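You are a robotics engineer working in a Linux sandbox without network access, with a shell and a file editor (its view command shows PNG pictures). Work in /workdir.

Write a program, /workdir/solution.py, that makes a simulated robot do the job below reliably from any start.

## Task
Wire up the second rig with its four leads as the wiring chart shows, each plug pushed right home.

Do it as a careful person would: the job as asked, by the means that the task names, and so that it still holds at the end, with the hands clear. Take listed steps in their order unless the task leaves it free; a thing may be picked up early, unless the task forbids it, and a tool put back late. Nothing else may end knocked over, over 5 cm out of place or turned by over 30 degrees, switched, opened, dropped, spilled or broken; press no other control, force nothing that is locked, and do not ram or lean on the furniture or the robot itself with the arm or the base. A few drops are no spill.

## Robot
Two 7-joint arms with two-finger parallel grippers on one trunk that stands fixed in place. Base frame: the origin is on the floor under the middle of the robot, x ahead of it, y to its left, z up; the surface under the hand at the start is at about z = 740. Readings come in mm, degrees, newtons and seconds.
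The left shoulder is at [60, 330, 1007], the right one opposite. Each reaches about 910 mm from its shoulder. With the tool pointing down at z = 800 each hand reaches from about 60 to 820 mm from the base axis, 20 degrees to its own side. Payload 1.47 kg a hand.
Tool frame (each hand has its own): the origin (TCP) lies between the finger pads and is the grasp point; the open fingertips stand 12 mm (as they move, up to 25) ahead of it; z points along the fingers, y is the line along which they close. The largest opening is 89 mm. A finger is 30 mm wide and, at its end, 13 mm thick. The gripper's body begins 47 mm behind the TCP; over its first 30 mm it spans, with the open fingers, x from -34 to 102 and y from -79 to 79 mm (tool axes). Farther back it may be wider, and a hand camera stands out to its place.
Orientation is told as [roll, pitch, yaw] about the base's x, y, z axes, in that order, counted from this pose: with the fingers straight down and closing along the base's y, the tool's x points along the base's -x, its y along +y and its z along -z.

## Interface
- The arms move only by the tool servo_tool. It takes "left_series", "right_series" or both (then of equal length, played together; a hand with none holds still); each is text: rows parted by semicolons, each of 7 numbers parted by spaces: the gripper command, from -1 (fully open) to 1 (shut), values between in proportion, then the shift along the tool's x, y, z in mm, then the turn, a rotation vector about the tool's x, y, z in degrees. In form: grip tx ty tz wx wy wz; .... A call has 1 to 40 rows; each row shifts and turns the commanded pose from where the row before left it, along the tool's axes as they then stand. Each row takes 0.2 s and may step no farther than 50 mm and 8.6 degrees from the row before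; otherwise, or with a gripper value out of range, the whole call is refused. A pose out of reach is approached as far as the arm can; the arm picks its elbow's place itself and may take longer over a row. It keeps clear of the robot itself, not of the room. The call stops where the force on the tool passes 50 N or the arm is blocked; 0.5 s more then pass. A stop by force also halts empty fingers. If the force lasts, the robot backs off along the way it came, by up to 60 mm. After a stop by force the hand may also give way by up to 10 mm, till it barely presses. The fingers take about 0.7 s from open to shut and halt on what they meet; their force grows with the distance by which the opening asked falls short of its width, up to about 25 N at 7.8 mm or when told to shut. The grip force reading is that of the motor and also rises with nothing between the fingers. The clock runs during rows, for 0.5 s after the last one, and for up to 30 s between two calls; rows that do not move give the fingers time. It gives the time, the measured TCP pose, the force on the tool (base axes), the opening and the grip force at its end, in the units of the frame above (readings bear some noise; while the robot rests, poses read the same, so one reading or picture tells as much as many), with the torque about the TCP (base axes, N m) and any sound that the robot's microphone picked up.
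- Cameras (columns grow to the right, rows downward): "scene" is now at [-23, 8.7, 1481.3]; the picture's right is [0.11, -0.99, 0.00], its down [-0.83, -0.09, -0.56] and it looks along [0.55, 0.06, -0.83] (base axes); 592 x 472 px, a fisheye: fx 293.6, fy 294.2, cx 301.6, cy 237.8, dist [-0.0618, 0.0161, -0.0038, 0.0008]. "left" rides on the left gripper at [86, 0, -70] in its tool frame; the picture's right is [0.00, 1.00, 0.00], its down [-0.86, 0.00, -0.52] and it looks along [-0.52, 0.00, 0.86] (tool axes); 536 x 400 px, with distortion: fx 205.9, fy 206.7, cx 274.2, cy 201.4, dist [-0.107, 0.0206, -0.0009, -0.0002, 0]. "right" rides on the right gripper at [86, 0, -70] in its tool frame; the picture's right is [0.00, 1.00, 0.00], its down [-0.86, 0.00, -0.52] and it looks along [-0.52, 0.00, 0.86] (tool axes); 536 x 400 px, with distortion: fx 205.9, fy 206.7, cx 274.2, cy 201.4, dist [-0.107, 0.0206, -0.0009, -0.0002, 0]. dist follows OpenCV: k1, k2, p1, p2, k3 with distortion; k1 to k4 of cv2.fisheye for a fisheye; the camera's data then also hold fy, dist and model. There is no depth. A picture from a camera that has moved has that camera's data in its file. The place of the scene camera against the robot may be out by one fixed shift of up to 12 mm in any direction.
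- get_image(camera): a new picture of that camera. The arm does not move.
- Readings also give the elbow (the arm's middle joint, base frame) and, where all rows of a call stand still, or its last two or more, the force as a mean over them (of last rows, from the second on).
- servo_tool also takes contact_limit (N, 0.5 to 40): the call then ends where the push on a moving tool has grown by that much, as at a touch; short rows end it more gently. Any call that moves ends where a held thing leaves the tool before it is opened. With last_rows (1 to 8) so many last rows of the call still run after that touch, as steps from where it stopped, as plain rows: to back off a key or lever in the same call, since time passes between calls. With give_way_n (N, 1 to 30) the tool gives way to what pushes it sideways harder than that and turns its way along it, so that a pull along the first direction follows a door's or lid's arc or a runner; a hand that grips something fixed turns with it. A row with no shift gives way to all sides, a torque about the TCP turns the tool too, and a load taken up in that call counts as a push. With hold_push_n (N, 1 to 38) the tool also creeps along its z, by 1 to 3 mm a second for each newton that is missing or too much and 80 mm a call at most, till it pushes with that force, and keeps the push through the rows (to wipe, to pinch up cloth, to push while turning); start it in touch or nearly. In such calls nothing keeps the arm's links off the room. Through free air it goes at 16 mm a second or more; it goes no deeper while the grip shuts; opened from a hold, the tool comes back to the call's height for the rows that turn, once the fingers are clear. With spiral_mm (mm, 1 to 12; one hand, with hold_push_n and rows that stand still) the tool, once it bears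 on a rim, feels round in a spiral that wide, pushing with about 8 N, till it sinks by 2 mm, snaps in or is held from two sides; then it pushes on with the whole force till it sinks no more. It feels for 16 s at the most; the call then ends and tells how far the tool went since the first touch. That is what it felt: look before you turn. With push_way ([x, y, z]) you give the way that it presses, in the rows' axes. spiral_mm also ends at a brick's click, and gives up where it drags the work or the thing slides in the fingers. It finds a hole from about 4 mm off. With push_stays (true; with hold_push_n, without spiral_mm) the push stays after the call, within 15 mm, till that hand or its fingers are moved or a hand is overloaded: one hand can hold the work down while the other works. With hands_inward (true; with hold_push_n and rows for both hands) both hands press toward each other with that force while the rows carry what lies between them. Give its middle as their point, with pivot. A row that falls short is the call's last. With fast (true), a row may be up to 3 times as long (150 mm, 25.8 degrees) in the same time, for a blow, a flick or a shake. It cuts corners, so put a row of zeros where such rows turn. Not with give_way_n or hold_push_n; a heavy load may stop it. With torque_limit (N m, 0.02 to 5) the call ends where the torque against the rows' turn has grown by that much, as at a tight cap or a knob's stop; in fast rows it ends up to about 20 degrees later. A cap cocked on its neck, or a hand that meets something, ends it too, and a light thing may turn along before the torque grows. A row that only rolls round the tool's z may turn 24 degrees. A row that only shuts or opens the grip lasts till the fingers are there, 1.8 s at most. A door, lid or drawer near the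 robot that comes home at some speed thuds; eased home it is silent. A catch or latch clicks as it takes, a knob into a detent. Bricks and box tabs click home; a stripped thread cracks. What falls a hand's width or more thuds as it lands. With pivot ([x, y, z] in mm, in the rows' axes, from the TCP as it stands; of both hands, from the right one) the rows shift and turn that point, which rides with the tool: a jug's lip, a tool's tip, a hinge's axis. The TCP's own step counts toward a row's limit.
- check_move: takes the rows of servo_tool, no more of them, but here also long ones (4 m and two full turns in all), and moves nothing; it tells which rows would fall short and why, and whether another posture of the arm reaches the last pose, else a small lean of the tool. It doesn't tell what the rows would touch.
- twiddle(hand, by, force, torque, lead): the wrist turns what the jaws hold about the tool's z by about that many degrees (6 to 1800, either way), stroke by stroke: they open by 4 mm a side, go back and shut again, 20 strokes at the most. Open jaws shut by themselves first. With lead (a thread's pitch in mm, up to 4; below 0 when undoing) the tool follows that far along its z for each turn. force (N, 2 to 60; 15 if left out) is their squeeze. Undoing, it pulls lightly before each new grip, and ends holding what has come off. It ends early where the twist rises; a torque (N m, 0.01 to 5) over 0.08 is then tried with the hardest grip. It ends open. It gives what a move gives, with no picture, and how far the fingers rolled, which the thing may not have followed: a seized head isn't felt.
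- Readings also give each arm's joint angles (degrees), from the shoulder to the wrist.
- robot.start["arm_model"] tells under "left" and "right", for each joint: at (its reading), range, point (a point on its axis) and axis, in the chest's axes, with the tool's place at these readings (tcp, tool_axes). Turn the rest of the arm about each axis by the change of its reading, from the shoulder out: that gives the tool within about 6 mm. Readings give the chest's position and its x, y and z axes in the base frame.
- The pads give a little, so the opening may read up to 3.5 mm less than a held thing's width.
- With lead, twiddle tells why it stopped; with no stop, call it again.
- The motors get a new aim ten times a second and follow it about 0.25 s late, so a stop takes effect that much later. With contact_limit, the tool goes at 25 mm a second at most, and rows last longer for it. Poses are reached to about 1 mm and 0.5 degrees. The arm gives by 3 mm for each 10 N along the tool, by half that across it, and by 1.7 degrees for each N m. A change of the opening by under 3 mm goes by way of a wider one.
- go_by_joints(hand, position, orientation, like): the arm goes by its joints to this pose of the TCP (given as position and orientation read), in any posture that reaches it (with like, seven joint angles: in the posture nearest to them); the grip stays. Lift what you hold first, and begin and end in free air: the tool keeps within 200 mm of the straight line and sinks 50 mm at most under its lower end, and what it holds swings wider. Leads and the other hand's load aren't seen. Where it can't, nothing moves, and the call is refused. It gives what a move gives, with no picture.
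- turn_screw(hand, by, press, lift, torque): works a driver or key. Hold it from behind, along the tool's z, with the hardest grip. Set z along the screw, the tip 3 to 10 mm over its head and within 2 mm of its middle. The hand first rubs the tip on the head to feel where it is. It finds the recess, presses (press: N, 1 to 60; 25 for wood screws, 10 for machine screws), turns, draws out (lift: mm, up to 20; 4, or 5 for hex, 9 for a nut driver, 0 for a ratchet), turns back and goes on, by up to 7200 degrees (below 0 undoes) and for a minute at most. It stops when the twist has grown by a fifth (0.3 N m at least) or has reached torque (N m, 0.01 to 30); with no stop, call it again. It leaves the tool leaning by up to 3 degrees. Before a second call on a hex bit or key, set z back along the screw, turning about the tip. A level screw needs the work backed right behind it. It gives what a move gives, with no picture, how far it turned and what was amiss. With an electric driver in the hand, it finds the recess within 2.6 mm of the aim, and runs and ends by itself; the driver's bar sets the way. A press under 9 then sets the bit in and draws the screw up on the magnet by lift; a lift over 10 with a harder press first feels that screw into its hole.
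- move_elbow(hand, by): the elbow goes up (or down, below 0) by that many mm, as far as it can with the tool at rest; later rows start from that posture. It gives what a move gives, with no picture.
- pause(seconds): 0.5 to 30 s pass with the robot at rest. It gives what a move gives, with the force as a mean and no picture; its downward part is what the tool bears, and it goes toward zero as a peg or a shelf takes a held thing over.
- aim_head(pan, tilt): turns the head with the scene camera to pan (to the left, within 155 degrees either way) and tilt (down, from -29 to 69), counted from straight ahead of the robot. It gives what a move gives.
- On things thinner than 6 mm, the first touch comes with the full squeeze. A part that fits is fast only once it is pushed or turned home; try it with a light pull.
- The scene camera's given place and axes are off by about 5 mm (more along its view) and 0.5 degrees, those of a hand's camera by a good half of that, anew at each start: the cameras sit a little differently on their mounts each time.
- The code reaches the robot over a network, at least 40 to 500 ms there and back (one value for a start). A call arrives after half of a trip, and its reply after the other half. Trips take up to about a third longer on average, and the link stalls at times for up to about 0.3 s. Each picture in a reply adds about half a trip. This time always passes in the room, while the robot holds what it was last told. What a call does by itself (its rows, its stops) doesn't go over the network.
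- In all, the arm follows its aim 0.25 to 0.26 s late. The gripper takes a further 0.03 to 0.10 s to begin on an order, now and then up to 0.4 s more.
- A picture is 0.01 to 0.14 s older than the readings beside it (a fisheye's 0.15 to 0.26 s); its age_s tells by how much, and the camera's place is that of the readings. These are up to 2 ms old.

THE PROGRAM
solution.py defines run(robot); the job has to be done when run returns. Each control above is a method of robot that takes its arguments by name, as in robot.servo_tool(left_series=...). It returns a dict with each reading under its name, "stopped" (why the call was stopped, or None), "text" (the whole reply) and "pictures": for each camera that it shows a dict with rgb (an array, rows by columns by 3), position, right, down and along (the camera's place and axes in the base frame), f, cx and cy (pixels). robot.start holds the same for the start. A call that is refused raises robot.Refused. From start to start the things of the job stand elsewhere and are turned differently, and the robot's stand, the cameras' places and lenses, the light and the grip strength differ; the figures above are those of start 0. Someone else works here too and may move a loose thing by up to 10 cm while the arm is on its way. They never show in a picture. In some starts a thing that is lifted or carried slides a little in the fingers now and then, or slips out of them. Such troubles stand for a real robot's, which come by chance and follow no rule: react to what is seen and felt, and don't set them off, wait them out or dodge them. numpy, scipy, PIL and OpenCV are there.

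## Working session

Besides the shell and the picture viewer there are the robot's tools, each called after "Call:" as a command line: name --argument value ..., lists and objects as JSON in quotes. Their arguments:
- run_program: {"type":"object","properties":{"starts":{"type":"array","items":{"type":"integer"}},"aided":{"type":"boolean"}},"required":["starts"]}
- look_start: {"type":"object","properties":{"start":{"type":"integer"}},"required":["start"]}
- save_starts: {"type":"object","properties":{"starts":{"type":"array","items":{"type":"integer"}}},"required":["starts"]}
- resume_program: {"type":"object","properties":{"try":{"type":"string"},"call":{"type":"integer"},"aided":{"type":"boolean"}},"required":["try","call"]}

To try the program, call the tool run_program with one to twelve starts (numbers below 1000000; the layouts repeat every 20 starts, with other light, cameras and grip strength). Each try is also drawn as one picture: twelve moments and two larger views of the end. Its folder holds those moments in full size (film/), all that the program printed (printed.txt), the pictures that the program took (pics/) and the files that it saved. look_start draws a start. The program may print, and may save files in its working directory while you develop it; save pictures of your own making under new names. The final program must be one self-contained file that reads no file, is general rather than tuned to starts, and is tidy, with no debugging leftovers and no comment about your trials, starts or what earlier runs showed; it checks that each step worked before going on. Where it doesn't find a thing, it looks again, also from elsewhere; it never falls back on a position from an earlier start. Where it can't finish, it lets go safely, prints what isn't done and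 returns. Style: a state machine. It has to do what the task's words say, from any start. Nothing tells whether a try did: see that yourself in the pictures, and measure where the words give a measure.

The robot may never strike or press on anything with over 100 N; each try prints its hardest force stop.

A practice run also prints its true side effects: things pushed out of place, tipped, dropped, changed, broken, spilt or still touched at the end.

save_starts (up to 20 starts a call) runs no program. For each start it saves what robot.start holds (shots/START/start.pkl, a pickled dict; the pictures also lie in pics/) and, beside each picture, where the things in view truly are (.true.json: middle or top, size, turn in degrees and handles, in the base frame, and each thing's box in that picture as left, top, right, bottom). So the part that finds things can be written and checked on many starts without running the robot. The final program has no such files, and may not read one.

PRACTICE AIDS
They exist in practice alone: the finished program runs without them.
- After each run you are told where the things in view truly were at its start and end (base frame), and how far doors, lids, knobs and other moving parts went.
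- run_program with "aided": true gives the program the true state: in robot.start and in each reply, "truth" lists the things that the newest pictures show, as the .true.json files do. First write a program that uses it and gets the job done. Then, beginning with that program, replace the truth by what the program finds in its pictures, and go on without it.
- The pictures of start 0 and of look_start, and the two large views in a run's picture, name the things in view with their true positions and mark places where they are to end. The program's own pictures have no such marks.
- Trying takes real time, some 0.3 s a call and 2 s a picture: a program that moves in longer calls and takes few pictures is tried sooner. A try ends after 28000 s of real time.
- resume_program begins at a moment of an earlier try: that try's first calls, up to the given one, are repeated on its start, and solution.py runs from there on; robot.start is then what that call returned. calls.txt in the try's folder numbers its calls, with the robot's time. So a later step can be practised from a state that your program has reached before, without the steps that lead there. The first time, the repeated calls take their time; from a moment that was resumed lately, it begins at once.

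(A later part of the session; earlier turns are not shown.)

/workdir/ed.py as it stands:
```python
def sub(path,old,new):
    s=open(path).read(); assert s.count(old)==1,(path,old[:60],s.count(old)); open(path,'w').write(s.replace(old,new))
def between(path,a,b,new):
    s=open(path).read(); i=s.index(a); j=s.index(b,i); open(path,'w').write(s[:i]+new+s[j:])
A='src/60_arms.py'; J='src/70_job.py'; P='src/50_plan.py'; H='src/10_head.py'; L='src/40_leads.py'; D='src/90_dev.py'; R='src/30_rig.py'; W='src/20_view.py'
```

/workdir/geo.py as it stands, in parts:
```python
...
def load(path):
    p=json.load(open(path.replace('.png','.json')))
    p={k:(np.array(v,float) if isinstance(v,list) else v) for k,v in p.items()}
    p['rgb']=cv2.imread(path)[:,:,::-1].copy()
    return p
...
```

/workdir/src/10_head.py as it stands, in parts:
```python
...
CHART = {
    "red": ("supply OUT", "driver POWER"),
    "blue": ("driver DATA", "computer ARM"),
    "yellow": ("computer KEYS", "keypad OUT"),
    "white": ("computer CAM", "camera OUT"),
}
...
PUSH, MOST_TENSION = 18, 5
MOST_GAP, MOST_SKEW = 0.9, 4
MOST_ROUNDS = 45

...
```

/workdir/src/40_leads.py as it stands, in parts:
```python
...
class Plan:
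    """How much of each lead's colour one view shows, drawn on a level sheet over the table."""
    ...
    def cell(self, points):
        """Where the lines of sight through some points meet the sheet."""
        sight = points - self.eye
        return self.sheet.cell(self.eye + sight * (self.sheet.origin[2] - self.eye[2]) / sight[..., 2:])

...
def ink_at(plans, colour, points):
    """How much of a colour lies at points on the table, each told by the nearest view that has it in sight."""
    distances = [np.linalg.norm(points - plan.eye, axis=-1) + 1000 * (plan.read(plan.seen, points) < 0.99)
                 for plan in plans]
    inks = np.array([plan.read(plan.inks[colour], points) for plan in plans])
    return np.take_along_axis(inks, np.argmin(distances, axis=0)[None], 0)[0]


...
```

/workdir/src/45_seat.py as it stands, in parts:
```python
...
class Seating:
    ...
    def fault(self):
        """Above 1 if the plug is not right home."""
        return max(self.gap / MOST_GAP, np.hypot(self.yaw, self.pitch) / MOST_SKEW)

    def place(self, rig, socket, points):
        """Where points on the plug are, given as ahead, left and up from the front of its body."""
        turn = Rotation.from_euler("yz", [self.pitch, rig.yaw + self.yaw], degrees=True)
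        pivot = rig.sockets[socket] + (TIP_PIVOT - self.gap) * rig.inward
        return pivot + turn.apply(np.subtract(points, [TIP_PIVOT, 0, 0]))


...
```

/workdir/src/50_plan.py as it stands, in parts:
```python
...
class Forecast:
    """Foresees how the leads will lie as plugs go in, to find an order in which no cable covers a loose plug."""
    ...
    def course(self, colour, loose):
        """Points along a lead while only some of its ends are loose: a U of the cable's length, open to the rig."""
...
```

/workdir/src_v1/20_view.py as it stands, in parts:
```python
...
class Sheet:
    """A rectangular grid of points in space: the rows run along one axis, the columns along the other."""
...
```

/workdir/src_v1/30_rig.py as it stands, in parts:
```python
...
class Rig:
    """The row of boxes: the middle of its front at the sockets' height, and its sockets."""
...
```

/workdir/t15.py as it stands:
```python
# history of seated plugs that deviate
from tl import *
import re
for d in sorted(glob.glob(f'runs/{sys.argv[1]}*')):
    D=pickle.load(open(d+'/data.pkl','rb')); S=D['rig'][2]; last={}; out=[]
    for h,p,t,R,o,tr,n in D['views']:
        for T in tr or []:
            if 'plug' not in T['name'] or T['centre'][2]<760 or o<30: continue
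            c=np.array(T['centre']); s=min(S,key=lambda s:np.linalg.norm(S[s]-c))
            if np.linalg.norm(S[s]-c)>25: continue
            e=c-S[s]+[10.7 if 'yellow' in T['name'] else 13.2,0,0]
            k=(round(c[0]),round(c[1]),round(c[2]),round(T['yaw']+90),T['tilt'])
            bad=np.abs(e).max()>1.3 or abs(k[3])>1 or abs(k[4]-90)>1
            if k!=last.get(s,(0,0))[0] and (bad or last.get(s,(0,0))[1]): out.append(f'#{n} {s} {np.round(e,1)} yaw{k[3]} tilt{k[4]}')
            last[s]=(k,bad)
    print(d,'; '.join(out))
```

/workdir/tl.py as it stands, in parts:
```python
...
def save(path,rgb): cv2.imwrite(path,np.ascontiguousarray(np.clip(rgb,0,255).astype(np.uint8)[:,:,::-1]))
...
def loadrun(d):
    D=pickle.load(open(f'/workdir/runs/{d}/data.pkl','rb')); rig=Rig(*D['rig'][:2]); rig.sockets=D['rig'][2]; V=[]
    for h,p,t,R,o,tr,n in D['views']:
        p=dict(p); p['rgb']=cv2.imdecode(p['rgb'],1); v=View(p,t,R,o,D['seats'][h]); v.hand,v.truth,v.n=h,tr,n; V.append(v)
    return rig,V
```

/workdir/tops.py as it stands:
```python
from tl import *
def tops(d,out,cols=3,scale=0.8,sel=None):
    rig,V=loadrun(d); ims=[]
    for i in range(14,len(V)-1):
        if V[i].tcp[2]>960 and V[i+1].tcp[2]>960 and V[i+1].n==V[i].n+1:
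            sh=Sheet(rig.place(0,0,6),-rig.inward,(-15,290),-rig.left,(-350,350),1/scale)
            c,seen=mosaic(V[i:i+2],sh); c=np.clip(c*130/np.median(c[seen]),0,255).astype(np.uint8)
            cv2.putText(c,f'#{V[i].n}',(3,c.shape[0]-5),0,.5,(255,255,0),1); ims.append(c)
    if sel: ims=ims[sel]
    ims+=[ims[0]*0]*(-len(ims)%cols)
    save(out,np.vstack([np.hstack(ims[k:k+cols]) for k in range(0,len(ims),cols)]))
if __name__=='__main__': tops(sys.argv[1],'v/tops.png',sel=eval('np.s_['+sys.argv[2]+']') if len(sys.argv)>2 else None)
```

Call:
run_program --starts '[57,58,59,40,41,45,49,50]' --aided true

```text
start 57: the program ran to its end; ended at 882 s after 440 calls; force stops 0; side effects: none; picture: runs/021_start57/film.png
truly, at the start (base frame, mm): red lead middle [334.0, 3.0, 743.0]; red plug middle [444.0, 25.0, 746.0], turned -95.0 degrees; red plug middle [439.0, -35.0, 746.0], turned -95.0 degrees; blue lead middle [321.0, 117.0, 742.0]; blue plug middle [420.0, 170.0, 745.0], turned -78.0 degrees; blue plug middle [433.0, 112.0, 745.0], turned -78.0 degrees; yellow lead middle [405.0, -291.0, 743.0]; yellow plug middle [491.0, -216.0, 746.0], turned -64.0 degrees; yellow plug middle [517.0, -270.0, 746.0], turned -64.0 degrees; white lead middle [353.0, -91.0, 742.0]; white plug middle [463.0, -108.0, 745.0], turned -114.0 degrees; white plug middle [439.0, -163.0, 745.0], turned -114.0 degrees; servo carton middle [365.0, 430.0, 750.0], turned -93.0 degrees
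truly, at the end (base frame, mm): red lead middle [452.0, 203.0, 752.0]; red plug middle [559.0, 240.0, 766.0], turned -90.0 degrees; red plug middle [559.0, 161.0, 766.0], turned -90.0 degrees; blue lead middle [472.0, 109.0, 754.0]; blue plug middle [558.0, 105.0, 766.0], turned -90.0 degrees; blue plug middle [558.0, 31.0, 766.0], turned -90.0 degrees; yellow lead middle [455.0, -132.0, 753.0]; yellow plug middle [561.0, -65.0, 766.0], turned -90.0 degrees; yellow plug middle [561.0, -197.0, 766.0], turned -90.0 degrees; white lead middle [460.0, -205.0, 753.0]; white plug middle [559.0, -113.0, 766.0], turned -90.0 degrees; white plug middle [559.0, -288.0, 766.0], turned -90.0 degrees; servo carton middle [365.0, 430.0, 750.0], turned -93.0 degrees; camera carton middle [445.0, 430.0, 748.0], turned -90.0 degrees; thick disc middle [402.0, -532.0, 746.0], turned -30.0 degrees; bearing carton middle [525.0, 430.0, 748.0], turned -86.0 degrees
truly, parts that move: brown mailer right inner wall turns from 90 (shut) to 0 (open) degrees: -0 at the start, -0 to -0 on the way, -0 at the end
Setback: the white plug slid in the fingers.
All four leads are plugged in.

start 58: the program ran to its end; ended at 778 s after 393 calls; force stops 0; side effects: none; picture: runs/021_start58/film.png
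truly, at the start (base frame, mm): red lead middle [401.0, 38.0, 743.0]; red plug middle [501.0, 87.0, 746.0], turned -79.0 degrees; red plug middle [512.0, 28.0, 746.0], turned -79.0 degrees; blue lead middle [362.0, 182.0, 742.0]; blue plug middle [474.0, 195.0, 745.0], turned -99.0 degrees; blue plug middle [464.0, 136.0, 745.0], turned -99.0 degrees; yellow lead middle [329.0, -215.0, 743.0]; yellow plug middle [442.0, -199.0, 746.0], turned -97.0 degrees; yellow plug middle [435.0, -258.0, 746.0], turned -97.0 degrees; white lead middle [365.0, -144.0, 742.0]; white plug middle [467.0, -98.0, 745.0], turned -81.0 degrees; white plug middle [476.0, -158.0, 745.0], turned -81.0 degrees; thick disc middle [492.0, -532.0, 746.0], turned -70.0 degrees; glued block middle [587.0, -560.0, 759.0], turned -86.0 degrees; thick disc middle [402.0, -532.0, 746.0], turned -30.0 degrees; glued block middle [587.0, -630.0, 759.0], turned -3.0 degrees
truly, at the end (base frame, mm): red lead middle [459.0, 172.0, 753.0]; red plug middle [559.0, 240.0, 766.0], turned -90.0 degrees; red plug middle [559.0, 161.0, 766.0], turned -90.0 degrees; blue lead middle [453.0, 79.0, 754.0]; blue plug middle [558.0, 105.0, 766.0], turned -90.0 degrees; blue plug middle [558.0, 31.0, 766.0], turned -90.0 degrees; yellow lead middle [456.0, -123.0, 752.0]; yellow plug middle [561.0, -65.0, 766.0], turned -90.0 degrees; yellow plug middle [561.0, -197.0, 766.0], turned -90.0 degrees; white lead middle [459.0, -201.0, 752.0]; white plug middle [558.0, -113.0, 766.0], turned -90.0 degrees; white plug middle [559.0, -288.0, 766.0], turned -90.0 degrees; servo carton middle [365.0, 430.0, 750.0], turned -93.0 degrees; camera carton middle [445.0, 430.0, 748.0], turned -90.0 degrees; thick disc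 middle [402.0, -532.0, 746.0], turned -30.0 degrees; bearing carton middle [525.0, 430.0, 748.0], turned -86.0 degrees
truly, parts that move: brown mailer right inner wall turns from 90 (shut) to 0 (open) degrees: -0 at the start, -0 to -0 on the way, -0 at the end
Setback: the blue plug slid in the fingers.
Setback: a move was stopped: stopped in row 6 (right hand): the force on the tool changed by as much as was asked; the commanded pose now lies on the row's line, as far along as the tool got.
All four leads are plugged in.

start 59: the program ran to its end; ended at 831 s after 428 calls; force stops 0; side effects: none; picture: runs/021_start59/film.png
truly, at the start (base frame, mm): red lead middle [413.0, 185.0, 743.0]; red plug middle [524.0, 197.0, 746.0], turned -99.0 degrees; red plug middle [514.0, 138.0, 746.0], turned -99.0 degrees; blue lead middle [390.0, 267.0, 742.0]; blue plug middle [497.0, 301.0, 745.0], turned -88.0 degrees; blue plug middle [498.0, 241.0, 745.0], turned -88.0 degrees; yellow lead middle [370.0, -120.0, 743.0]; yellow plug middle [477.0, -80.0, 746.0], turned -85.0 degrees; yellow plug middle [483.0, -140.0, 746.0], turned -85.0 degrees; white lead middle [401.0, 69.0, 742.0]; white plug middle [512.0, 53.0, 745.0], turned -114.0 degrees; white plug middle [487.0, -2.0, 745.0], turned -114.0 degrees; thick disc middle [452.0, -432.0, 746.0], turned -30.0 degrees; thick disc middle [542.0, -432.0, 746.0], turned -70.0 degrees; servo carton middle [415.0, 530.0, 750.0], turned -93.0 degrees; camera carton middle [495.0, 530.0, 748.0], turned -90.0 degrees
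truly, at the end (base frame, mm): red lead middle [510.0, 271.0, 752.0]; red plug middle [608.0, 340.0, 765.0], turned -90.0 degrees; red plug middle [609.0, 261.0, 766.0], turned -90.0 degrees; blue lead middle [503.0, 178.0, 753.0]; blue plug middle [608.0, 205.0, 766.0], turned -90.0 degrees; blue plug middle [608.0, 131.0, 766.0], turned -90.0 degrees; yellow lead middle [510.0, -55.0, 753.0]; yellow plug middle [611.0, 35.0, 766.0], turned -89.0 degrees; yellow plug middle [611.0, -97.0, 766.0], turned -90.0 degrees; white lead middle [511.0, -96.0, 754.0]; white plug middle [609.0, -12.0, 766.0], turned -90.0 degrees; white plug middle [609.0, -187.0, 766.0], turned -90.0 degrees; servo carton middle [415.0, 530.0, 750.0], turned -93.0 degrees; camera carton middle [495.0, 530.0, 748.0], turned -90.0 degrees; thick disc middle [452.0, -432.0, 746.0], turned -30.0 degrees; bearing carton middle [575.0, 530.0, 748.0], turned -86.0 degrees
truly, parts that move: brown mailer right inner wall turns from 90 (shut) to 0 (open) degrees: -0 at the start, -0 to -0 on the way, -0 at the end
Setback: a move was stopped: stopped in row 14 (right hand): the force on the tool changed by as much as was asked; the commanded pose now lies on the row's line, as far along as the tool got.
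All four leads are plugged in.

start 40: the program ran to its end; ended at 745 s after 368 calls; force stops 0; side effects: none; picture: runs/021_start40/film.png
truly, at the start (base frame, mm): red lead middle [373.0, 129.0, 743.0]; red plug middle [485.0, 136.0, 746.0], turned -102.0 degrees; red plug middle [473.0, 77.0, 746.0], turned -102.0 degrees; blue lead middle [382.0, 228.0, 742.0]; blue plug middle [494.0, 239.0, 745.0], turned -100.0 degrees; blue plug middle [483.0, 180.0, 745.0], turned -100.0 degrees; yellow lead middle [428.0, -238.0, 743.0]; yellow plug middle [505.0, -155.0, 746.0], turned -58.0 degrees; yellow plug middle [537.0, -206.0, 746.0], turned -58.0 degrees; white lead middle [350.0, -3.0, 742.0]; white plug middle [461.0, 11.0, 745.0], turned -98.0 degrees; white plug middle [452.0, -48.0, 745.0], turned -98.0 degrees; camera carton middle [445.0, 480.0, 748.0], turned -90.0 degrees; bearing carton middle [525.0, 480.0, 748.0], turned -86.0 degrees; servo carton middle [365.0, 480.0, 750.0], turned -93.0 degrees; wiring chart middle [761.0, 84.0, 864.0], turned -92.0 degrees
truly, at the end (base frame, mm): red lead middle [452.0, 249.0, 752.0]; red plug middle [559.0, 290.0, 766.0], turned -90.0 degrees; red plug middle [559.0, 211.0, 766.0], turned -90.0 degrees; blue lead middle [452.0, 115.0, 753.0]; blue plug middle [558.0, 155.0, 766.0], turned -90.0 degrees; blue plug middle [558.0, 81.0, 766.0], turned -90.0 degrees; yellow lead middle [460.0, -100.0, 753.0]; yellow plug middle [561.0, -15.0, 766.0], turned -90.0 degrees; yellow plug middle [561.0, -147.0, 766.0], turned -90.0 degrees; white lead middle [460.0, -139.0, 754.0]; white plug middle [559.0, -63.0, 766.0], turned -90.0 degrees; white plug middle [559.0, -238.0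, 766.0], turned -90.0 degrees; servo carton middle [365.0, 480.0, 750.0], turned -93.0 degrees; camera carton middle [445.0, 480.0, 748.0], turned -90.0 degrees; thick disc middle [402.0, -482.0, 746.0], turned -30.0 degrees; bearing carton middle [525.0, 480.0, 748.0], turned -86.0 degrees
truly, parts that move: brown mailer right inner wall turns from 90 (shut) to 0 (open) degrees: -0 at the start, -0 to -0 on the way, -0 at the end
All four leads are plugged in.

start 41: the program ran to its end; ended at 695 s after 348 calls; force stops 0; side effects: none; picture: runs/021_start41/film.png
truly, at the start (base frame, mm): red lead middle [317.0, 158.0, 743.0]; red plug middle [427.0, 175.0, 746.0], turned -96.0 degrees; red plug middle [421.0, 116.0, 746.0], turned -96.0 degrees; blue lead middle [423.0, 269.0, 742.0]; blue plug middle [530.0, 302.0, 745.0], turned -88.0 degrees; blue plug middle [532.0, 242.0, 745.0], turned -88.0 degrees; yellow lead middle [364.0, -61.0, 743.0]; yellow plug middle [477.0, -78.0, 746.0], turned -114.0 degrees; yellow plug middle [453.0, -133.0, 746.0], turned -114.0 degrees; white lead middle [420.0, 84.0, 743.0]; white plug middle [523.0, 46.0, 745.0], turned -125.0 degrees; white plug middle [489.0, -3.0, 745.0], turned -125.0 degrees; camera carton middle [445.0, 530.0, 748.0], turned -90.0 degrees; bearing carton middle [525.0, 530.0, 748.0], turned -86.0 degrees; servo carton middle [365.0, 530.0, 750.0], turned -93.0 degrees; wiring chart middle [758.0, 163.0, 864.0], turned -86.0 degrees
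truly, at the end (base frame, mm): red lead middle [455.0, 317.0, 753.0]; red plug middle [559.0, 340.0, 766.0], turned -90.0 degrees; red plug middle [559.0, 261.0, 766.0], turned -90.0 degrees; blue lead middle [452.0, 167.0, 753.0]; blue plug middle [558.0, 205.0, 766.0], turned -90.0 degrees; blue plug middle [559.0, 131.0, 766.0], turned -90.0 degrees; yellow lead middle [457.0, -47.0, 753.0]; yellow plug middle [561.0, 35.0, 766.0], turned -90.0 degrees; yellow plug middle [561.0, -97.0, 766.0], turned -90.0 degrees; white lead middle [462.0, -83.0, 755.0]; white plug middle [558.0, -13.0, 766.0], turned -90.0 degrees; white plug middle [559.0, -188.0, 766.0], turned -90.0 degrees; servo carton middle [365.0, 530.0, 750.0], turned -93.0 degrees; camera carton middle [445.0, 530.0, 748.0], turned -90.0 degrees; thick disc middle [402.0, -432.0, 746.0], turned -30.0 degrees; bearing carton middle [525.0, 530.0, 748.0], turned -86.0 degrees
truly, parts that move: brown mailer right inner wall turns from 90 (shut) to 0 (open) degrees: -0 at the start, -0 to -0 on the way, -0 at the end
All four leads are plugged in.

start 45: the program ran to its end; ended at 672 s after 326 calls; force stops 0; side effects: none; picture: runs/021_start45/film.png
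truly, at the start (base frame, mm): red lead middle [357.0, -47.0, 742.0]; red plug middle [469.0, -33.0, 746.0], turned -99.0 degrees; red plug middle [460.0, -92.0, 746.0], turned -99.0 degrees; blue lead middle [424.0, 142.0, 742.0]; blue plug middle [530.0, 179.0, 745.0], turned -86.0 degrees; blue plug middle [534.0, 119.0, 745.0], turned -86.0 degrees; yellow lead middle [457.0, -276.0, 743.0]; yellow plug middle [533.0, -192.0, 746.0], turned -57.0 degrees; yellow plug middle [566.0, -242.0, 746.0], turned -57.0 degrees; white lead middle [453.0, -58.0, 744.0]; white plug middle [564.0, -70.0, 745.0], turned -115.0 degrees; white plug middle [539.0, -124.0, 745.0], turned -115.0 degrees
truly, at the end (base frame, mm): red lead middle [507.0, 220.0, 752.0]; red plug middle [609.0, 240.0, 766.0], turned -90.0 degrees; red plug middle [609.0, 161.0, 766.0], turned -90.0 degrees; blue lead middle [502.0, 70.0, 753.0]; blue plug middle [608.0, 105.0, 766.0], turned -90.0 degrees; blue plug middle [608.0, 31.0, 766.0], turned -90.0 degrees; yellow lead middle [508.0, -148.0, 753.0]; yellow plug middle [611.0, -65.0, 766.0], turned -90.0 degrees; yellow plug middle [611.0, -197.0, 766.0], turned -90.0 degrees; white lead middle [512.0, -185.0, 754.0]; white plug middle [609.0, -112.0, 766.0], turned -90.0 degrees; white plug middle [609.0, -288.0, 766.0], turned -90.0 degrees; servo carton middle [415.0, 430.0, 750.0], turned -93.0 degrees; camera carton middle [495.0, 430.0, 748.0], turned -90.0 degrees; thick disc middle [452.0, -532.0, 746.0], turned -30.0 degrees; bearing carton middle [575.0, 430.0, 748.0], turned -86.0 degrees
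truly, parts that move: brown mailer right inner wall turns from 90 (shut) to 0 (open) degrees: -0 at the start, -0 to -0 on the way, -0 at the end; brown mailer right wall top turns from 90 (shut) to 0 (open) degrees: -0 at the start, -0 to -0 on the way, -0 at the end
All four leads are plugged in.

start 49: the program ran to its end; ended at 1104 s after 500 calls; force stops 0; side effects: none; picture: runs/021_start49/film.png
truly, at the start (base frame, mm): red lead middle [343.0, 66.0, 743.0]; red plug middle [439.0, 124.0, 746.0], turned -74.0 degrees; red plug middle [455.0, 66.0, 746.0], turned -74.0 degrees; blue lead middle [286.0, 207.0, 742.0]; blue plug middle [384.0, 260.0, 745.0], turned -77.0 degrees; blue plug middle [398.0, 202.0, 745.0], turned -77.0 degrees; yellow lead middle [353.0, -128.0, 743.0]; yellow plug middle [466.0, -113.0, 746.0], turned -93.0 degrees; yellow plug middle [458.0, -172.0, 746.0], turned -100.0 degrees; white lead middle [367.0, -70.0, 743.0]; white plug middle [458.0, -6.0, 745.0], turned -71.0 degrees; white plug middle [480.0, -62.0, 745.0], turned -74.0 degrees; camera carton middle [445.0, 530.0, 748.0], turned -90.0 degrees; servo carton middle [365.0, 530.0, 750.0], turned -93.0 degrees; bearing carton middle [525.0, 530.0, 748.0], turned -86.0 degrees; wiring chart middle [747.0, 203.0, 864.0], turned -91.0 degrees
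truly, at the end (base frame, mm): red lead middle [452.0, 303.0, 752.0]; red plug middle [559.0, 340.0, 766.0], turned -90.0 degrees; red plug middle [559.0, 261.0, 766.0], turned -90.0 degrees; blue lead middle [452.0, 163.0, 753.0]; blue plug middle [558.0, 205.0, 766.0], turned -90.0 degrees; blue plug middle [558.0, 131.0, 766.0], turned -90.0 degrees; yellow lead middle [490.0, -74.0, 763.0]; yellow plug middle [560.0, 35.0, 766.0], turned -88.0 degrees; yellow plug middle [561.0, -97.0, 766.0], turned -90.0 degrees; white lead middle [484.0, -79.0, 759.0]; white plug middle [559.0, -13.0, 766.0], turned -90.0 degrees; white plug middle [558.0, -187.0, 767.0], turned -90.0 degrees; servo carton middle [365.0, 530.0, 750.0], turned -93.0 degrees; camera carton middle [445.0, 530.0, 748.0], turned -90.0 degrees; thick disc middle [402.0, -432.0, 746.0], turned -30.0 degrees; bearing carton middle [525.0, 530.0, 748.0], turned -86.0 degrees
truly, parts that move: brown mailer right inner wall turns from 90 (shut) to 0 (open) degrees: -0 at the start, -0 to -0 on the way, -0 at the end; brown mailer right wall top turns from 90 (shut) to 0 (open) degrees: -0 at the start, -0 to -0 on the way, -0 at the end
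Setback: a move was stopped: stopped in row 7 (right hand): the force on the tool changed by as much as was asked; the commanded pose now lies on the row's line, as far along as the tool got.
Setback: a move was stopped: stopped in row 6 (right hand): the force on the tool changed by as much as was asked; the commanded pose now lies on the row's line, as far along as the tool got.
Setback: a move was stopped: stopped in row 13 (right hand): the force on the tool changed by as much as was asked; the commanded pose now lies on the row's line, as far along as the tool got.
All four leads are plugged in.

start 50: the program ran to its end; ended at 616 s after 332 calls; force stops 0; side effects: none; picture: runs/021_start50/film.png
truly, at the start (base frame, mm): red lead middle [379.0, 86.0, 743.0]; red plug middle [497.0, 83.0, 746.0], turned -128.0 degrees; red plug middle [460.0, 36.0, 746.0], turned -128.0 degrees; blue lead middle [263.0, 141.0, 741.0]; blue plug middle [369.0, 177.0, 745.0], turned -87.0 degrees; blue plug middle [372.0, 118.0, 745.0], turned -87.0 degrees; yellow lead middle [378.0, -254.0, 743.0]; yellow plug middle [491.0, -240.0, 746.0], turned -98.0 degrees; yellow plug middle [483.0, -299.0, 746.0], turned -98.0 degrees; white lead middle [349.0, -68.0, 742.0]; white plug middle [461.0, -73.0, 745.0], turned -109.0 degrees; white plug middle [442.0, -130.0, 745.0], turned -109.0 degrees; wiring chart middle [753.0, 115.0, 864.0], turned -89.0 degrees; camera carton middle [445.0, 430.0, 748.0], turned -90.0 degrees; servo carton middle [365.0, 430.0, 750.0], turned -93.0 degrees; bearing carton middle [525.0, 430.0, 748.0], turned -86.0 degrees
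truly, at the end (base frame, mm): red lead middle [462.0, 166.0, 752.0]; red plug middle [559.0, 240.0, 766.0], turned -90.0 degrees; red plug middle [559.0, 161.0, 766.0], turned -90.0 degrees; blue lead middle [452.0, 65.0, 754.0]; blue plug middle [558.0, 105.0, 767.0], turned -90.0 degrees; blue plug middle [558.0, 31.0, 766.0], turned -90.0 degrees; yellow lead middle [456.0, -124.0, 753.0]; yellow plug middle [561.0, -65.0, 766.0], turned -90.0 degrees; yellow plug middle [561.0, -197.0, 766.0], turned -90.0 degrees; white lead middle [459.0, -199.0, 752.0]; white plug middle [558.0, -113.0, 766.0], turned -89.0 degrees; white plug middle [559.0, -288.0, 766.0], turned -90.0 degrees; servo carton middle [365.0, 430.0, 750.0], turned -93.0 degrees; camera carton middle [445.0, 430.0, 748.0], turned -90.0 degrees; thick disc middle [402.0, -532.0, 746.0], turned -30.0 degrees; bearing carton middle [525.0, 430.0, 748.0], turned -86.0 degrees
truly, parts that move: brown mailer right inner wall turns from 90 (shut) to 0 (open) degrees: -0 at the start, -0 to -0 on the way, -0 at the end
Setback: the yellow plug is not where it was seen.
All four leads are plugged in.
```

```bash
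cd /workdir; python3 lv.py 021 s; python3 t15.py 021
```

```text
== runs/021_start40
243 shift left driver DATA blue[497 236]25°s0.95 grip[412 183] w3.5 c0.90 tool46 cost21.93 blue[447 158]65°s1.00
282 spiral the left tool went since the first touch: [8.7, 3.1, 1.3] | heard: snap | stopped in row 8 (left hand): it sank and bears again, or is held from two sides; t
303 REGRIP
314 REGRIP
326 REGRIP
338 REGRIP
368 END rounds 11 clock 745.0 calls 368 seated 8
== runs/021_start41
178 spiral the right tool went since the first touch: [5.4, -1.1, 0.2] | heard: snap | stopped in row 8 (right hand): it sank and bears again, or is held from two sid
248 shift left driver POWER red[411 68]-93°s0.85 grip[411 68] w12 c0.00 tool87 cost20.96 red[411 68]0°s1.00
307 REGRIP
318 REGRIP
348 END rounds 11 clock 694.9 calls 348 seated 8
== runs/021_start45
185 shift right driver POWER red[460 -103]-9°s0.87 grip[415 -96] w3.5 c0.65 tool-6 cost22.07 red[424 -120]43°s1.00
264 shift right driver POWER red[451 -46]-80°s0.88 grip[451 -46] w12 c0.00 tool-80 cost23.53 red[451 -46]0°s1.00
326 END rounds 11 clock 671.9 calls 326 seated 8
== runs/021_start49
246 shift right camera OUT white[522 -37]-48°s0.73 grip[491 -4] w3.5 c0.60 tool-44 cost21.69 white[483 -28]4°s1.00
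255 SETBACK a move was stopped: stopped in row 7 (right hand): touch pose now lies on the row's line, as far along as the tool got
269 shift right camera OUT white[531 -37]-39°s0.98 grip[496 -9] w3.5 c0.60 tool-39 cost24.24 white[505 -32]5°s1.00
278 SETBACK a move was stopped: stopped in row 6 (right hand): touch pose now lies on the row's line, as far along as the tool got
279 #279 t605 r [481.4 -12.3 780.7] [0.0 -0.4 -34.7] F[1.0 0.2 -0.7] w3.2 q[-10 40 51 112 -42 48 -80]  heard: pop
309 shift right computer CAM white[540 -22]0°s0.94 grip[481 -15] w3.5 c1.72 tool-34 cost25.59 white[479 62]-65°s1.00
318 SETBACK a move was stopped: stopped in row 13 (right hand): touch pose now lies on the row's line, as far along as the tool got
335 shift right camera OUT white[479 10]-64°s0.98 grip[488 -9] w17 c0.82 tool-64 cost27.02 white[464 -125]-0°s1.00
360 shift left computer CAM white[525 21]14°s0.72 grip[442 18] w3.5 c0.80 tool-11 cost26.81 white[438 49]-18°s1.00
410 shift right camera OUT white[455 -102]-30°s0.91 grip[467 -109] w17 c2.23 tool-30 cost30.47 white[455 -147]-0°s1.00
470 REGRIP
500 END rounds 20 clock 1103.5 calls 500 seated 8
== runs/021_start50
256 shift right keypad OUT yellow[485 -292]-54°s0.83 grip[497 -309] w12 c1.26 tool-54 cost22.18 yellow[440 -307]0°s1.00
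280 SETBACK the yellow plug is not where it was seen
332 END rounds 12 clock 615.8 calls 332 seated 8
== runs/021_start57
191 shift left driver DATA blue[424 170]36°s0.86 grip[374 123] w3.5 c0.79 tool55 cost21.62 blue[364 133]16°s1.00
241 shift right driver POWER red[458 -29]-82°s0.90 grip[458 -29] w12 c0.11 tool-82 cost21.89 red[473 -14]0°s1.00
291 shift right camera OUT white[440 -162]-24°s0.97 grip[368 -107] w3.5 c1.01 tool-59 cost24.10 white[383 -73]-56°s1.00
323 SETBACK the white plug slid in the fingers
355 spiral the right tool went since the first touch: [5.5, -1.6, 0.5] | heard: snap | stopped in row 8 (right hand): it sank and bears again, or is held from two sides;
377 REGRIP
388 REGRIP
399 REGRIP
411 REGRIP
440 END rounds 15 clock 881.9 calls 440 seated 8
== runs/021_start58
225 SETBACK the blue plug slid in the fingers
257 spiral the left tool went since the first touch: [8.6, 2.3, 1.0] | heard: snap | stopped in row 8 (left hand): it sank and bears again, or is held from two sides;
269 shift right keypad OUT yellow[440 -255]-61°s0.76 grip[415 -208] w3.5 c2.57 tool-63 cost23.47 yellow[349 -193]-21°s1.00
278 SETBACK a move was stopped: stopped in row 6 (right hand): touch pose now lies on the row's line, as far along as the tool got
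292 shift right keypad OUT yellow[439 -228]-30°s0.95 grip[381 -160] w3.5 c0.84 tool-64 cost24.77 yellow[419 -122]-75°s1.00
352 REGRIP
363 REGRIP
393 END rounds 15 clock 777.6 calls 393 seated 8
== runs/021_start59
246 shift right camera OUT white[489 -3]-22°s0.88 grip[509 -11] w17 c0.71 tool-22 cost21.84 white[459 -123]-0°s1.00
255 SETBACK a move was stopped: stopped in row 14 (right hand): touch pose now lies on the row's line, as far along as the tool got
269 shift right camera OUT white[468 -94]-11°s0.89 grip[418 -79] w3.5 c0.64 tool-32 cost24.11 white[402 -99]23°s1.00
329 REGRIP
341 REGRIP
369 REGRIP
398 REGRIP
428 END rounds 15 clock 831.3 calls 428 seated 8
runs/021_start40 
runs/021_start41 
runs/021_start45 
runs/021_start49 #264 computer CAM [-0.3 -0.2 -0.9] yaw2 tilt94; #405 computer CAM [0.7 0.8 0.1] yaw0 tilt90; #426 computer KEYS [-0.8 -0.1 -0. ] yaw2 tilt90; #455 camera OUT [0.1 0.2 1.1] yaw0 tilt87
runs/021_start50 #124 computer CAM [-0.6 -0.4  0.9] yaw0 tilt88; #240 driver DATA [-0.7  0.   1.1] yaw0 tilt88; #272 computer CAM [-0.6 -0.4 -0.1] yaw0 tilt89
runs/021_start57 
runs/021_start58 #122 computer CAM [-0.5  0.4 -0.1] yaw0 tilt88; #151 computer CAM [-0.5  0.4 -0.1] yaw0 tilt89; #287 computer CAM [-0.5 -1.6 -0.1] yaw5 tilt90; #287 camera OUT [-0.2  0.8 -0. ] yaw-2 tilt90; #308 computer CAM [-0.5 -0.6 -0.1] yaw5 tilt90; #377 computer CAM [-0.5  0.4 -0.1] yaw0 tilt89; #377 camera OUT [ 0.8 -0.2 -0. ] yaw0 tilt90
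runs/021_start59 #211 driver DATA [-0.8 -0.1 -1.2] yaw0 tilt92; #264 computer KEYS [ 0.2 -0.  -0.5] yaw2 tilt90; #314 computer KEYS [ 0.2 -0.  -0.5] yaw1 tilt90; #383 supply OUT [-0.8 -0.2 -1.3] yaw0 tilt92; #412 driver DATA [-0.8 -0.1 -0.2] yaw0 tilt90
```

```bash
cd /workdir && for s in 40 41 57 59; do python3 lv.py 021_start$s g 'seat |^EXAM' 100 | awk '/EXAM/{printf "\n"} /seat/{printf "%s %s %s %s; ", $3,$4,$5,$6; } /==/{print}'; echo; done
```

```text
== runs/021_start40

OUT gap0.7 yaw-0.3 pitch0.1; POWER gap1.1 yaw-0.4 pitch0.1; DATA gap0.9 yaw-0.3 pitch-0.4; ARM gap1.1 yaw-0.1 pitch-0.1; KEYS gap0.5 yaw-0.4 pitch-0.6; OUT gap0.5 yaw-1.0 pitch-1.7; CAM gap1.2 yaw-0.9 pitch-0.4; OUT gap1.1 yaw-0.2 pitch-2.0; 
OUT gap0.8 yaw-0.1 pitch-0.3; POWER gap0.9 yaw0.4 pitch-0.7; DATA gap0.6 yaw-0.1 pitch-0.5; ARM gap0.8 yaw-0.1 pitch0.8; KEYS gap0.7 yaw-0.2 pitch-0.8; OUT gap0.4 yaw-0.8 pitch-2.4; CAM gap0.9 yaw-0.9 pitch-1.2; OUT gap1.1 yaw0.1 pitch-1.7; 
== runs/021_start41

OUT gap1.2 yaw-0.4 pitch1.0; POWER gap0.6 yaw-0.5 pitch1.1; DATA gap0.5 yaw-0.4 pitch0.4; ARM gap0.6 yaw-0.0 pitch-0.5; KEYS gap0.5 yaw-0.3 pitch-0.8; OUT gap0.6 yaw-0.1 pitch-0.4; CAM gap1.2 yaw-0.3 pitch0.1; OUT gap0.7 yaw-0.6 pitch0.4; 
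OUT gap0.7 yaw0.3 pitch1.7; POWER gap0.5 yaw-0.0 pitch1.6; DATA gap0.7 yaw-0.0 pitch1.3; ARM gap0.5 yaw0.0 pitch0.2; KEYS gap0.4 yaw-0.3 pitch-1.1; OUT gap0.4 yaw-0.1 pitch-0.6; CAM gap1.2 yaw-0.3 pitch0.6; OUT gap0.7 yaw-0.7 pitch0.5; 
== runs/021_start57

OUT gap1.3 yaw-0.5 pitch-2.4; POWER gap0.8 yaw-0.5 pitch-1.0; DATA gap1.1 yaw-0.4 pitch-0.8; ARM gap0.9 yaw-0.1 pitch0.6; KEYS gap0.5 yaw-0.9 pitch0.3; OUT gap0.4 yaw-0.9 pitch-1.7; CAM gap1.0 yaw-1.6 pitch-1.8; OUT gap1.1 yaw0.4 pitch-1.1; 
OUT gap1.1 yaw-0.6 pitch-1.0; POWER gap0.9 yaw-0.5 pitch-0.3; DATA gap1.1 yaw-0.4 pitch-0.9; ARM gap0.7 yaw-0.5 pitch0.0; KEYS gap0.4 yaw-0.9 pitch-0.3; OUT gap0.4 yaw-0.9 pitch-1.8; CAM gap1.1 yaw-1.5 pitch-1.1; OUT gap1.0 yaw-0.1 pitch-2.1; 
== runs/021_start59

OUT gap1.5 yaw-0.1 pitch0.9; POWER gap1.0 yaw-0.5 pitch0.9; DATA gap0.6 yaw-0.6 pitch-1.1; ARM gap0.4 yaw-0.6 pitch0.3; KEYS gap0.4 yaw0.6 pitch-0.4; OUT gap0.2 yaw-0.1 pitch-1.8; CAM gap0.6 yaw-0.9 pitch-0.7; OUT gap0.4 yaw0.4 pitch-1.4; 
OUT gap1.5 yaw-0.5 pitch1.0; POWER gap0.6 yaw-0.3 pitch0.0; DATA gap0.5 yaw-0.5 pitch-2.0; ARM gap0.4 yaw-0.4 pitch0.5; KEYS gap0.5 yaw0.7 pitch-0.2; OUT gap0.2 yaw-0.4 pitch-1.7; CAM gap0.7 yaw-1.1 pitch-1.0; OUT gap0.6 yaw-0.2 pitch-0.6; 
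OUT gap1.3 yaw-0.2 pitch-0.5; POWER gap0.9 yaw-0.4 pitch0.2; DATA gap1.1 yaw-0.6 pitch-1.7; ARM gap0.5 yaw-0.7 pitch0.3; KEYS gap0.6 yaw0.9 pitch-0.7; OUT gap0.2 yaw0.0 pitch-2.0; CAM gap0.7 yaw-0.7 pitch-1.2; OUT gap0.6 yaw0.5 pitch-0.8; 
OUT gap1.6 yaw-0.3 pitch0.1; POWER gap0.9 yaw-0.6 pitch0.4; DATA gap0.6 yaw-0.7 pitch0.3; ARM gap0.3 yaw-0.6 pitch0.2; KEYS gap0.3 yaw0.6 pitch-0.1; OUT gap0.2 yaw-0.2 pitch-2.5; CAM gap0.7 yaw-1.3 pitch-1.1; OUT gap0.3 yaw0.4 pitch-1.3; 
```

```bash
cd /workdir && python3 - <<'EOF'
from ed import *
sub('src/45_seat.py',"max(self.gap / MOST_GAP,","max((self.gap - SEEMING_GAP) / MOST_GAP,")
sub(H,"MOST_GAP, MOST_SKEW = 0.9, 4\n","SEEMING_GAP, MOST_GAP, MOST_SKEW = 0.7, 0.65, 4\n")
EOF
python3 tops.py 021_start49; cp v/tops.png v/tops2.png; python3 tops.py 021_start58
```

```text
(no output)
```

View /workdir/v/tops2.png

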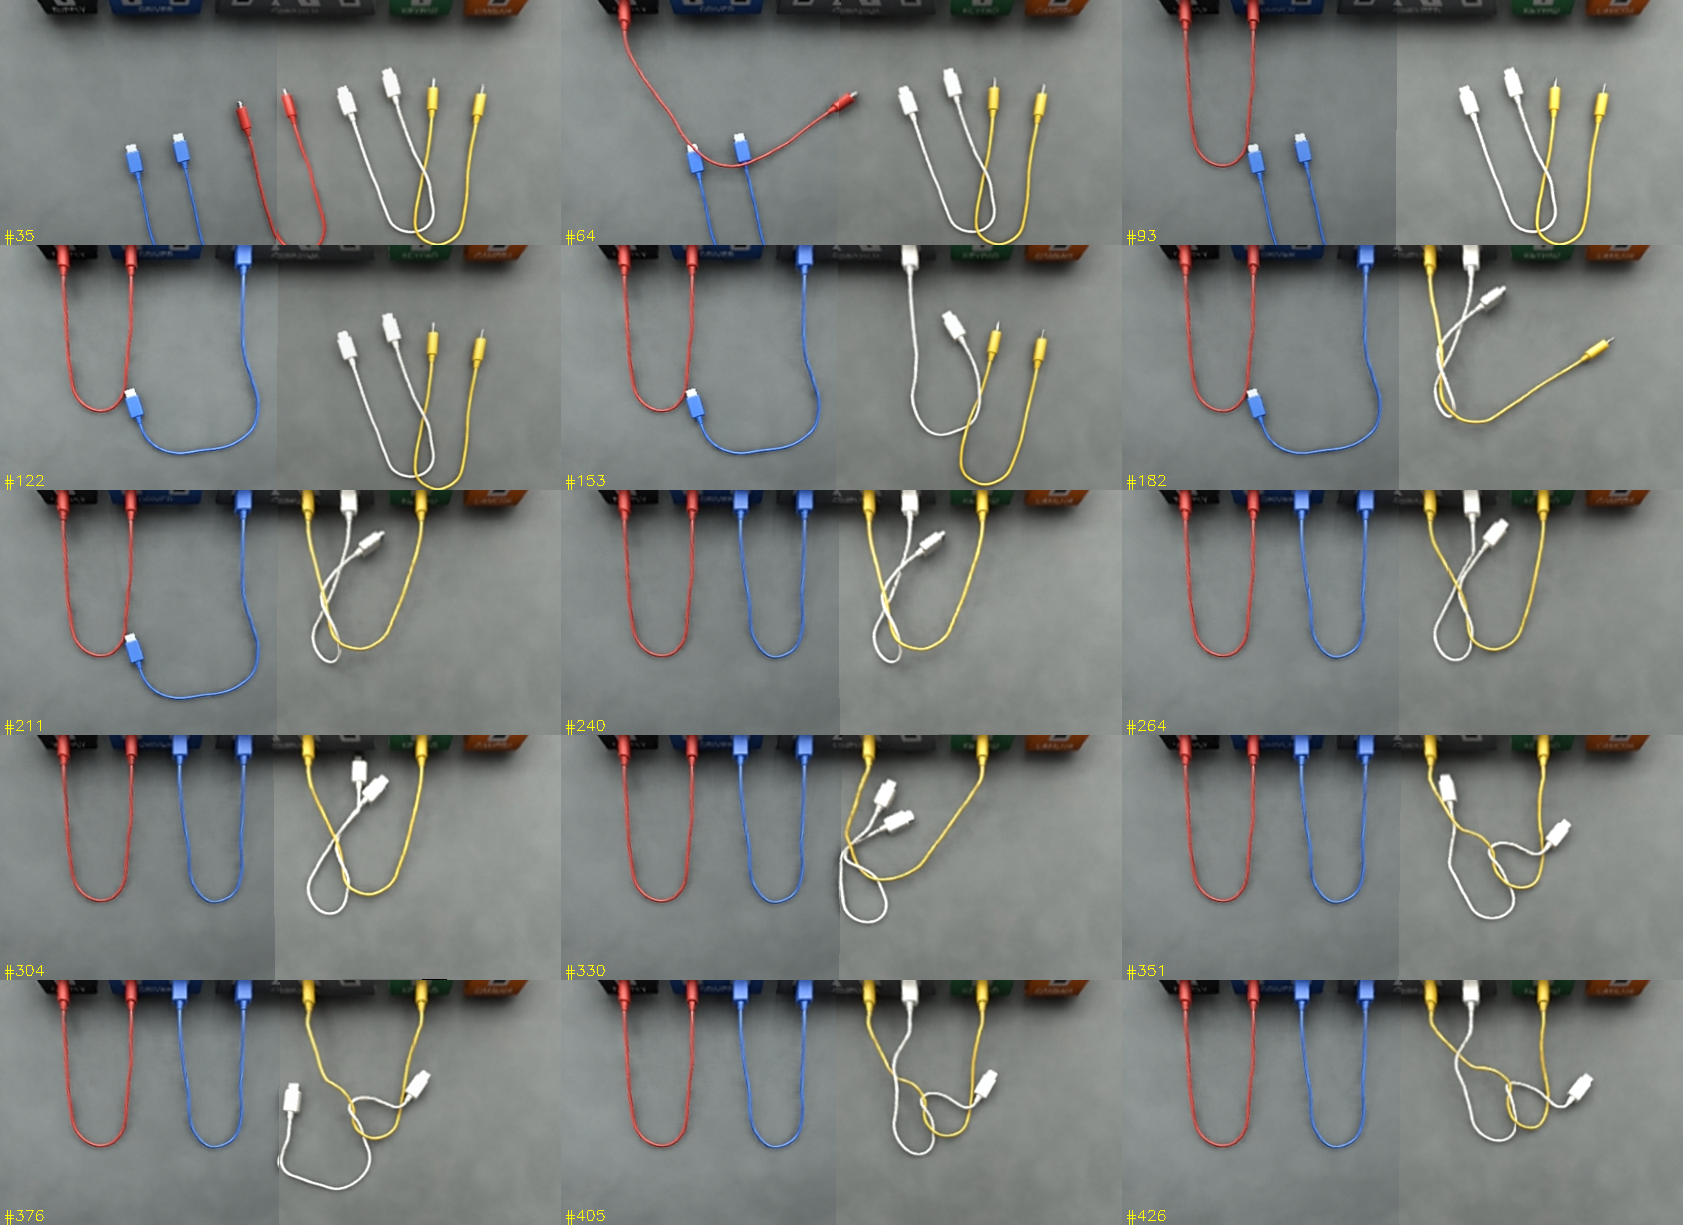

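View /workdir/v/tops.png

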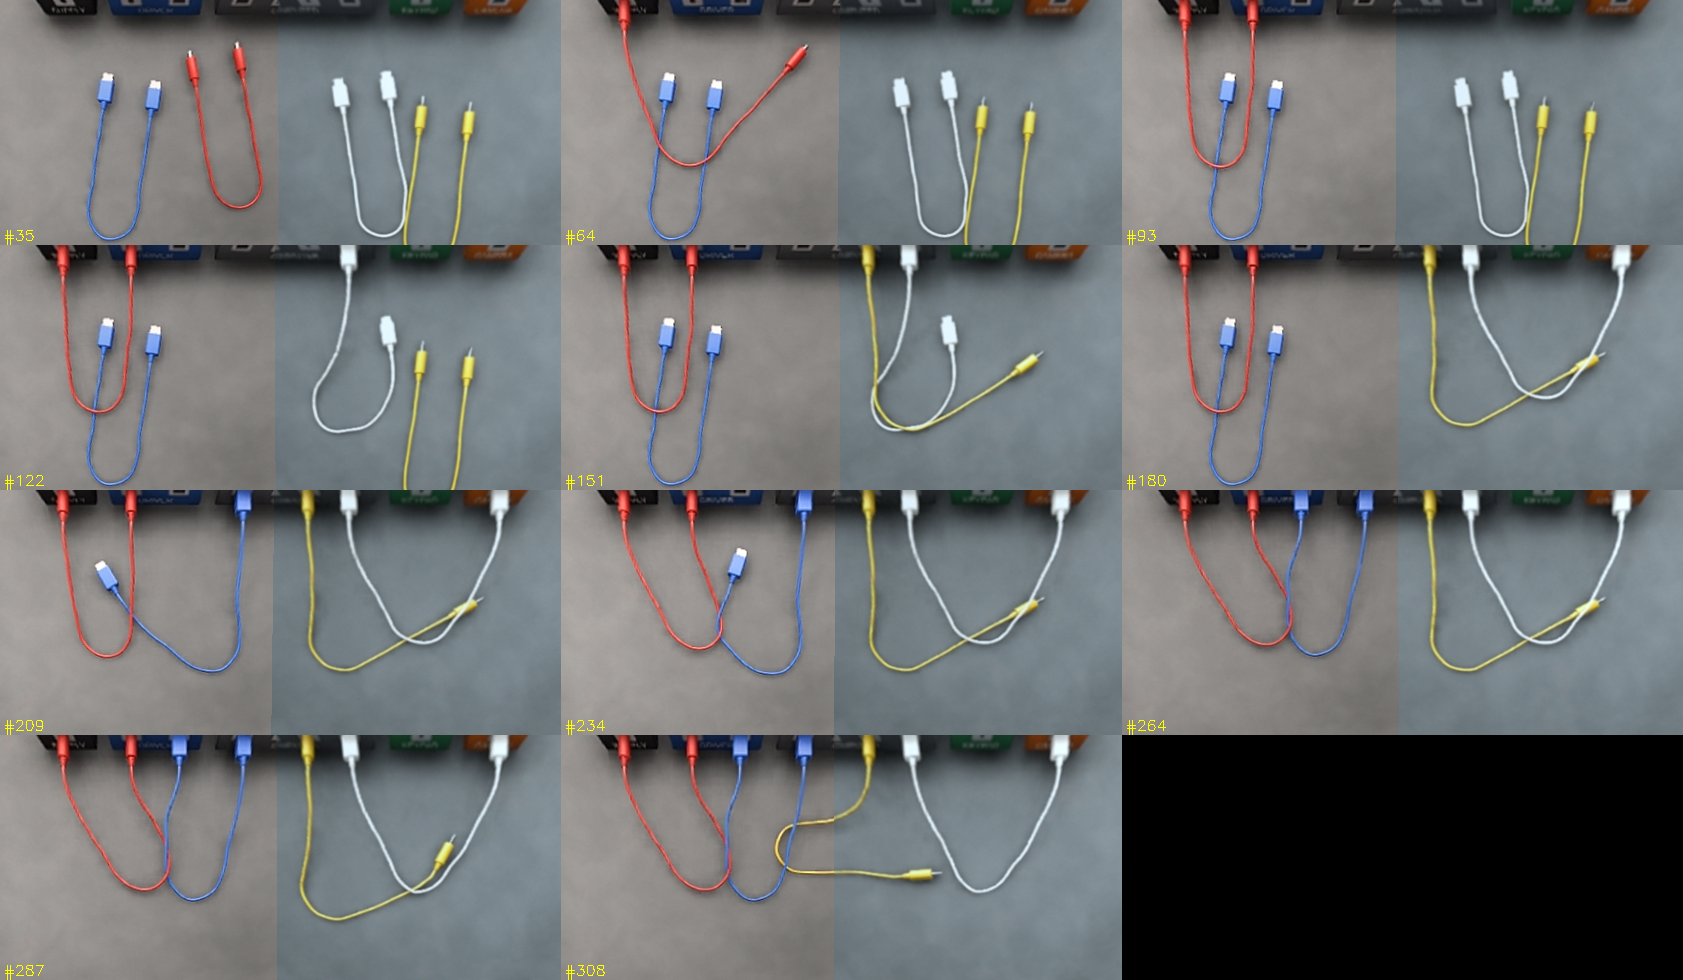

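```bash
cd /workdir && cat > t24.py <<'EOF'
# overlay of each lead as it lies just after its second plug went in
from tl import *
import multiprocessing as mp
def one(d):
    rig,V=loadrun(d); out={}
    sh=Sheet(rig.place(0,0,4),-rig.inward,(20,270),-rig.left,(-350,350),1)
    for i in range(14,len(V)-1):
        if not(V[i].tcp[2]>960 and V[i+1].tcp[2]>960 and V[i+1].n==V[i].n+1 and V[i].truth): continue
        T=V[i].truth+V[i+1].truth; P=None
        for c in CHART:
            n=len({tuple(t['centre']) for t in T if t['name']==c+' plug' and t['centre'][2]>760})
            if n==2 and c not in out:
                P=P or [Plan(v,rig) for v in V[i:i+2]]; out[c]=ink_at(P,c,sh.points)
    return out
if __name__=='__main__':
    ds=[d[5:] for d in sorted(glob.glob('runs/01[67]*')+glob.glob('runs/021*'))]
    R=mp.Pool(2).map(one,ds); pickle.dump(R,open('v/finals.pkl','wb'))
EOF
python3 t24.py; cat > t25.py <<'EOF'
from tl import *
R=pickle.load(open('v/finals.pkl','rb')); rig=Rig([600,0,766],0); sh=Sheet(rig.place(0,0,4),-rig.inward,(20,270),-rig.left,(-350,350),1); ims=[]
F=Forecast(rig,{})
for cs in (('red','yellow'),('blue','white')):
    im=np.zeros(sh.points.shape,np.float32)
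    for c in cs: im+=np.clip(sum(r[c] for r in R if c in r)*70,0,255)[...,None]
    im=cv2.resize(np.clip(im,0,255).astype(np.uint8),None,fx=2,fy=2)
    for c in cs: cv2.polylines(im,[np.round(2*sh.cell(F.course(c,frozenset()))[:,::-1]).astype(np.int32)],False,(255,0,0),2)
    ims.append(im)
save('v/a.png',np.vstack(ims))
EOF
python3 t25.py
```

```text
(no output)
```

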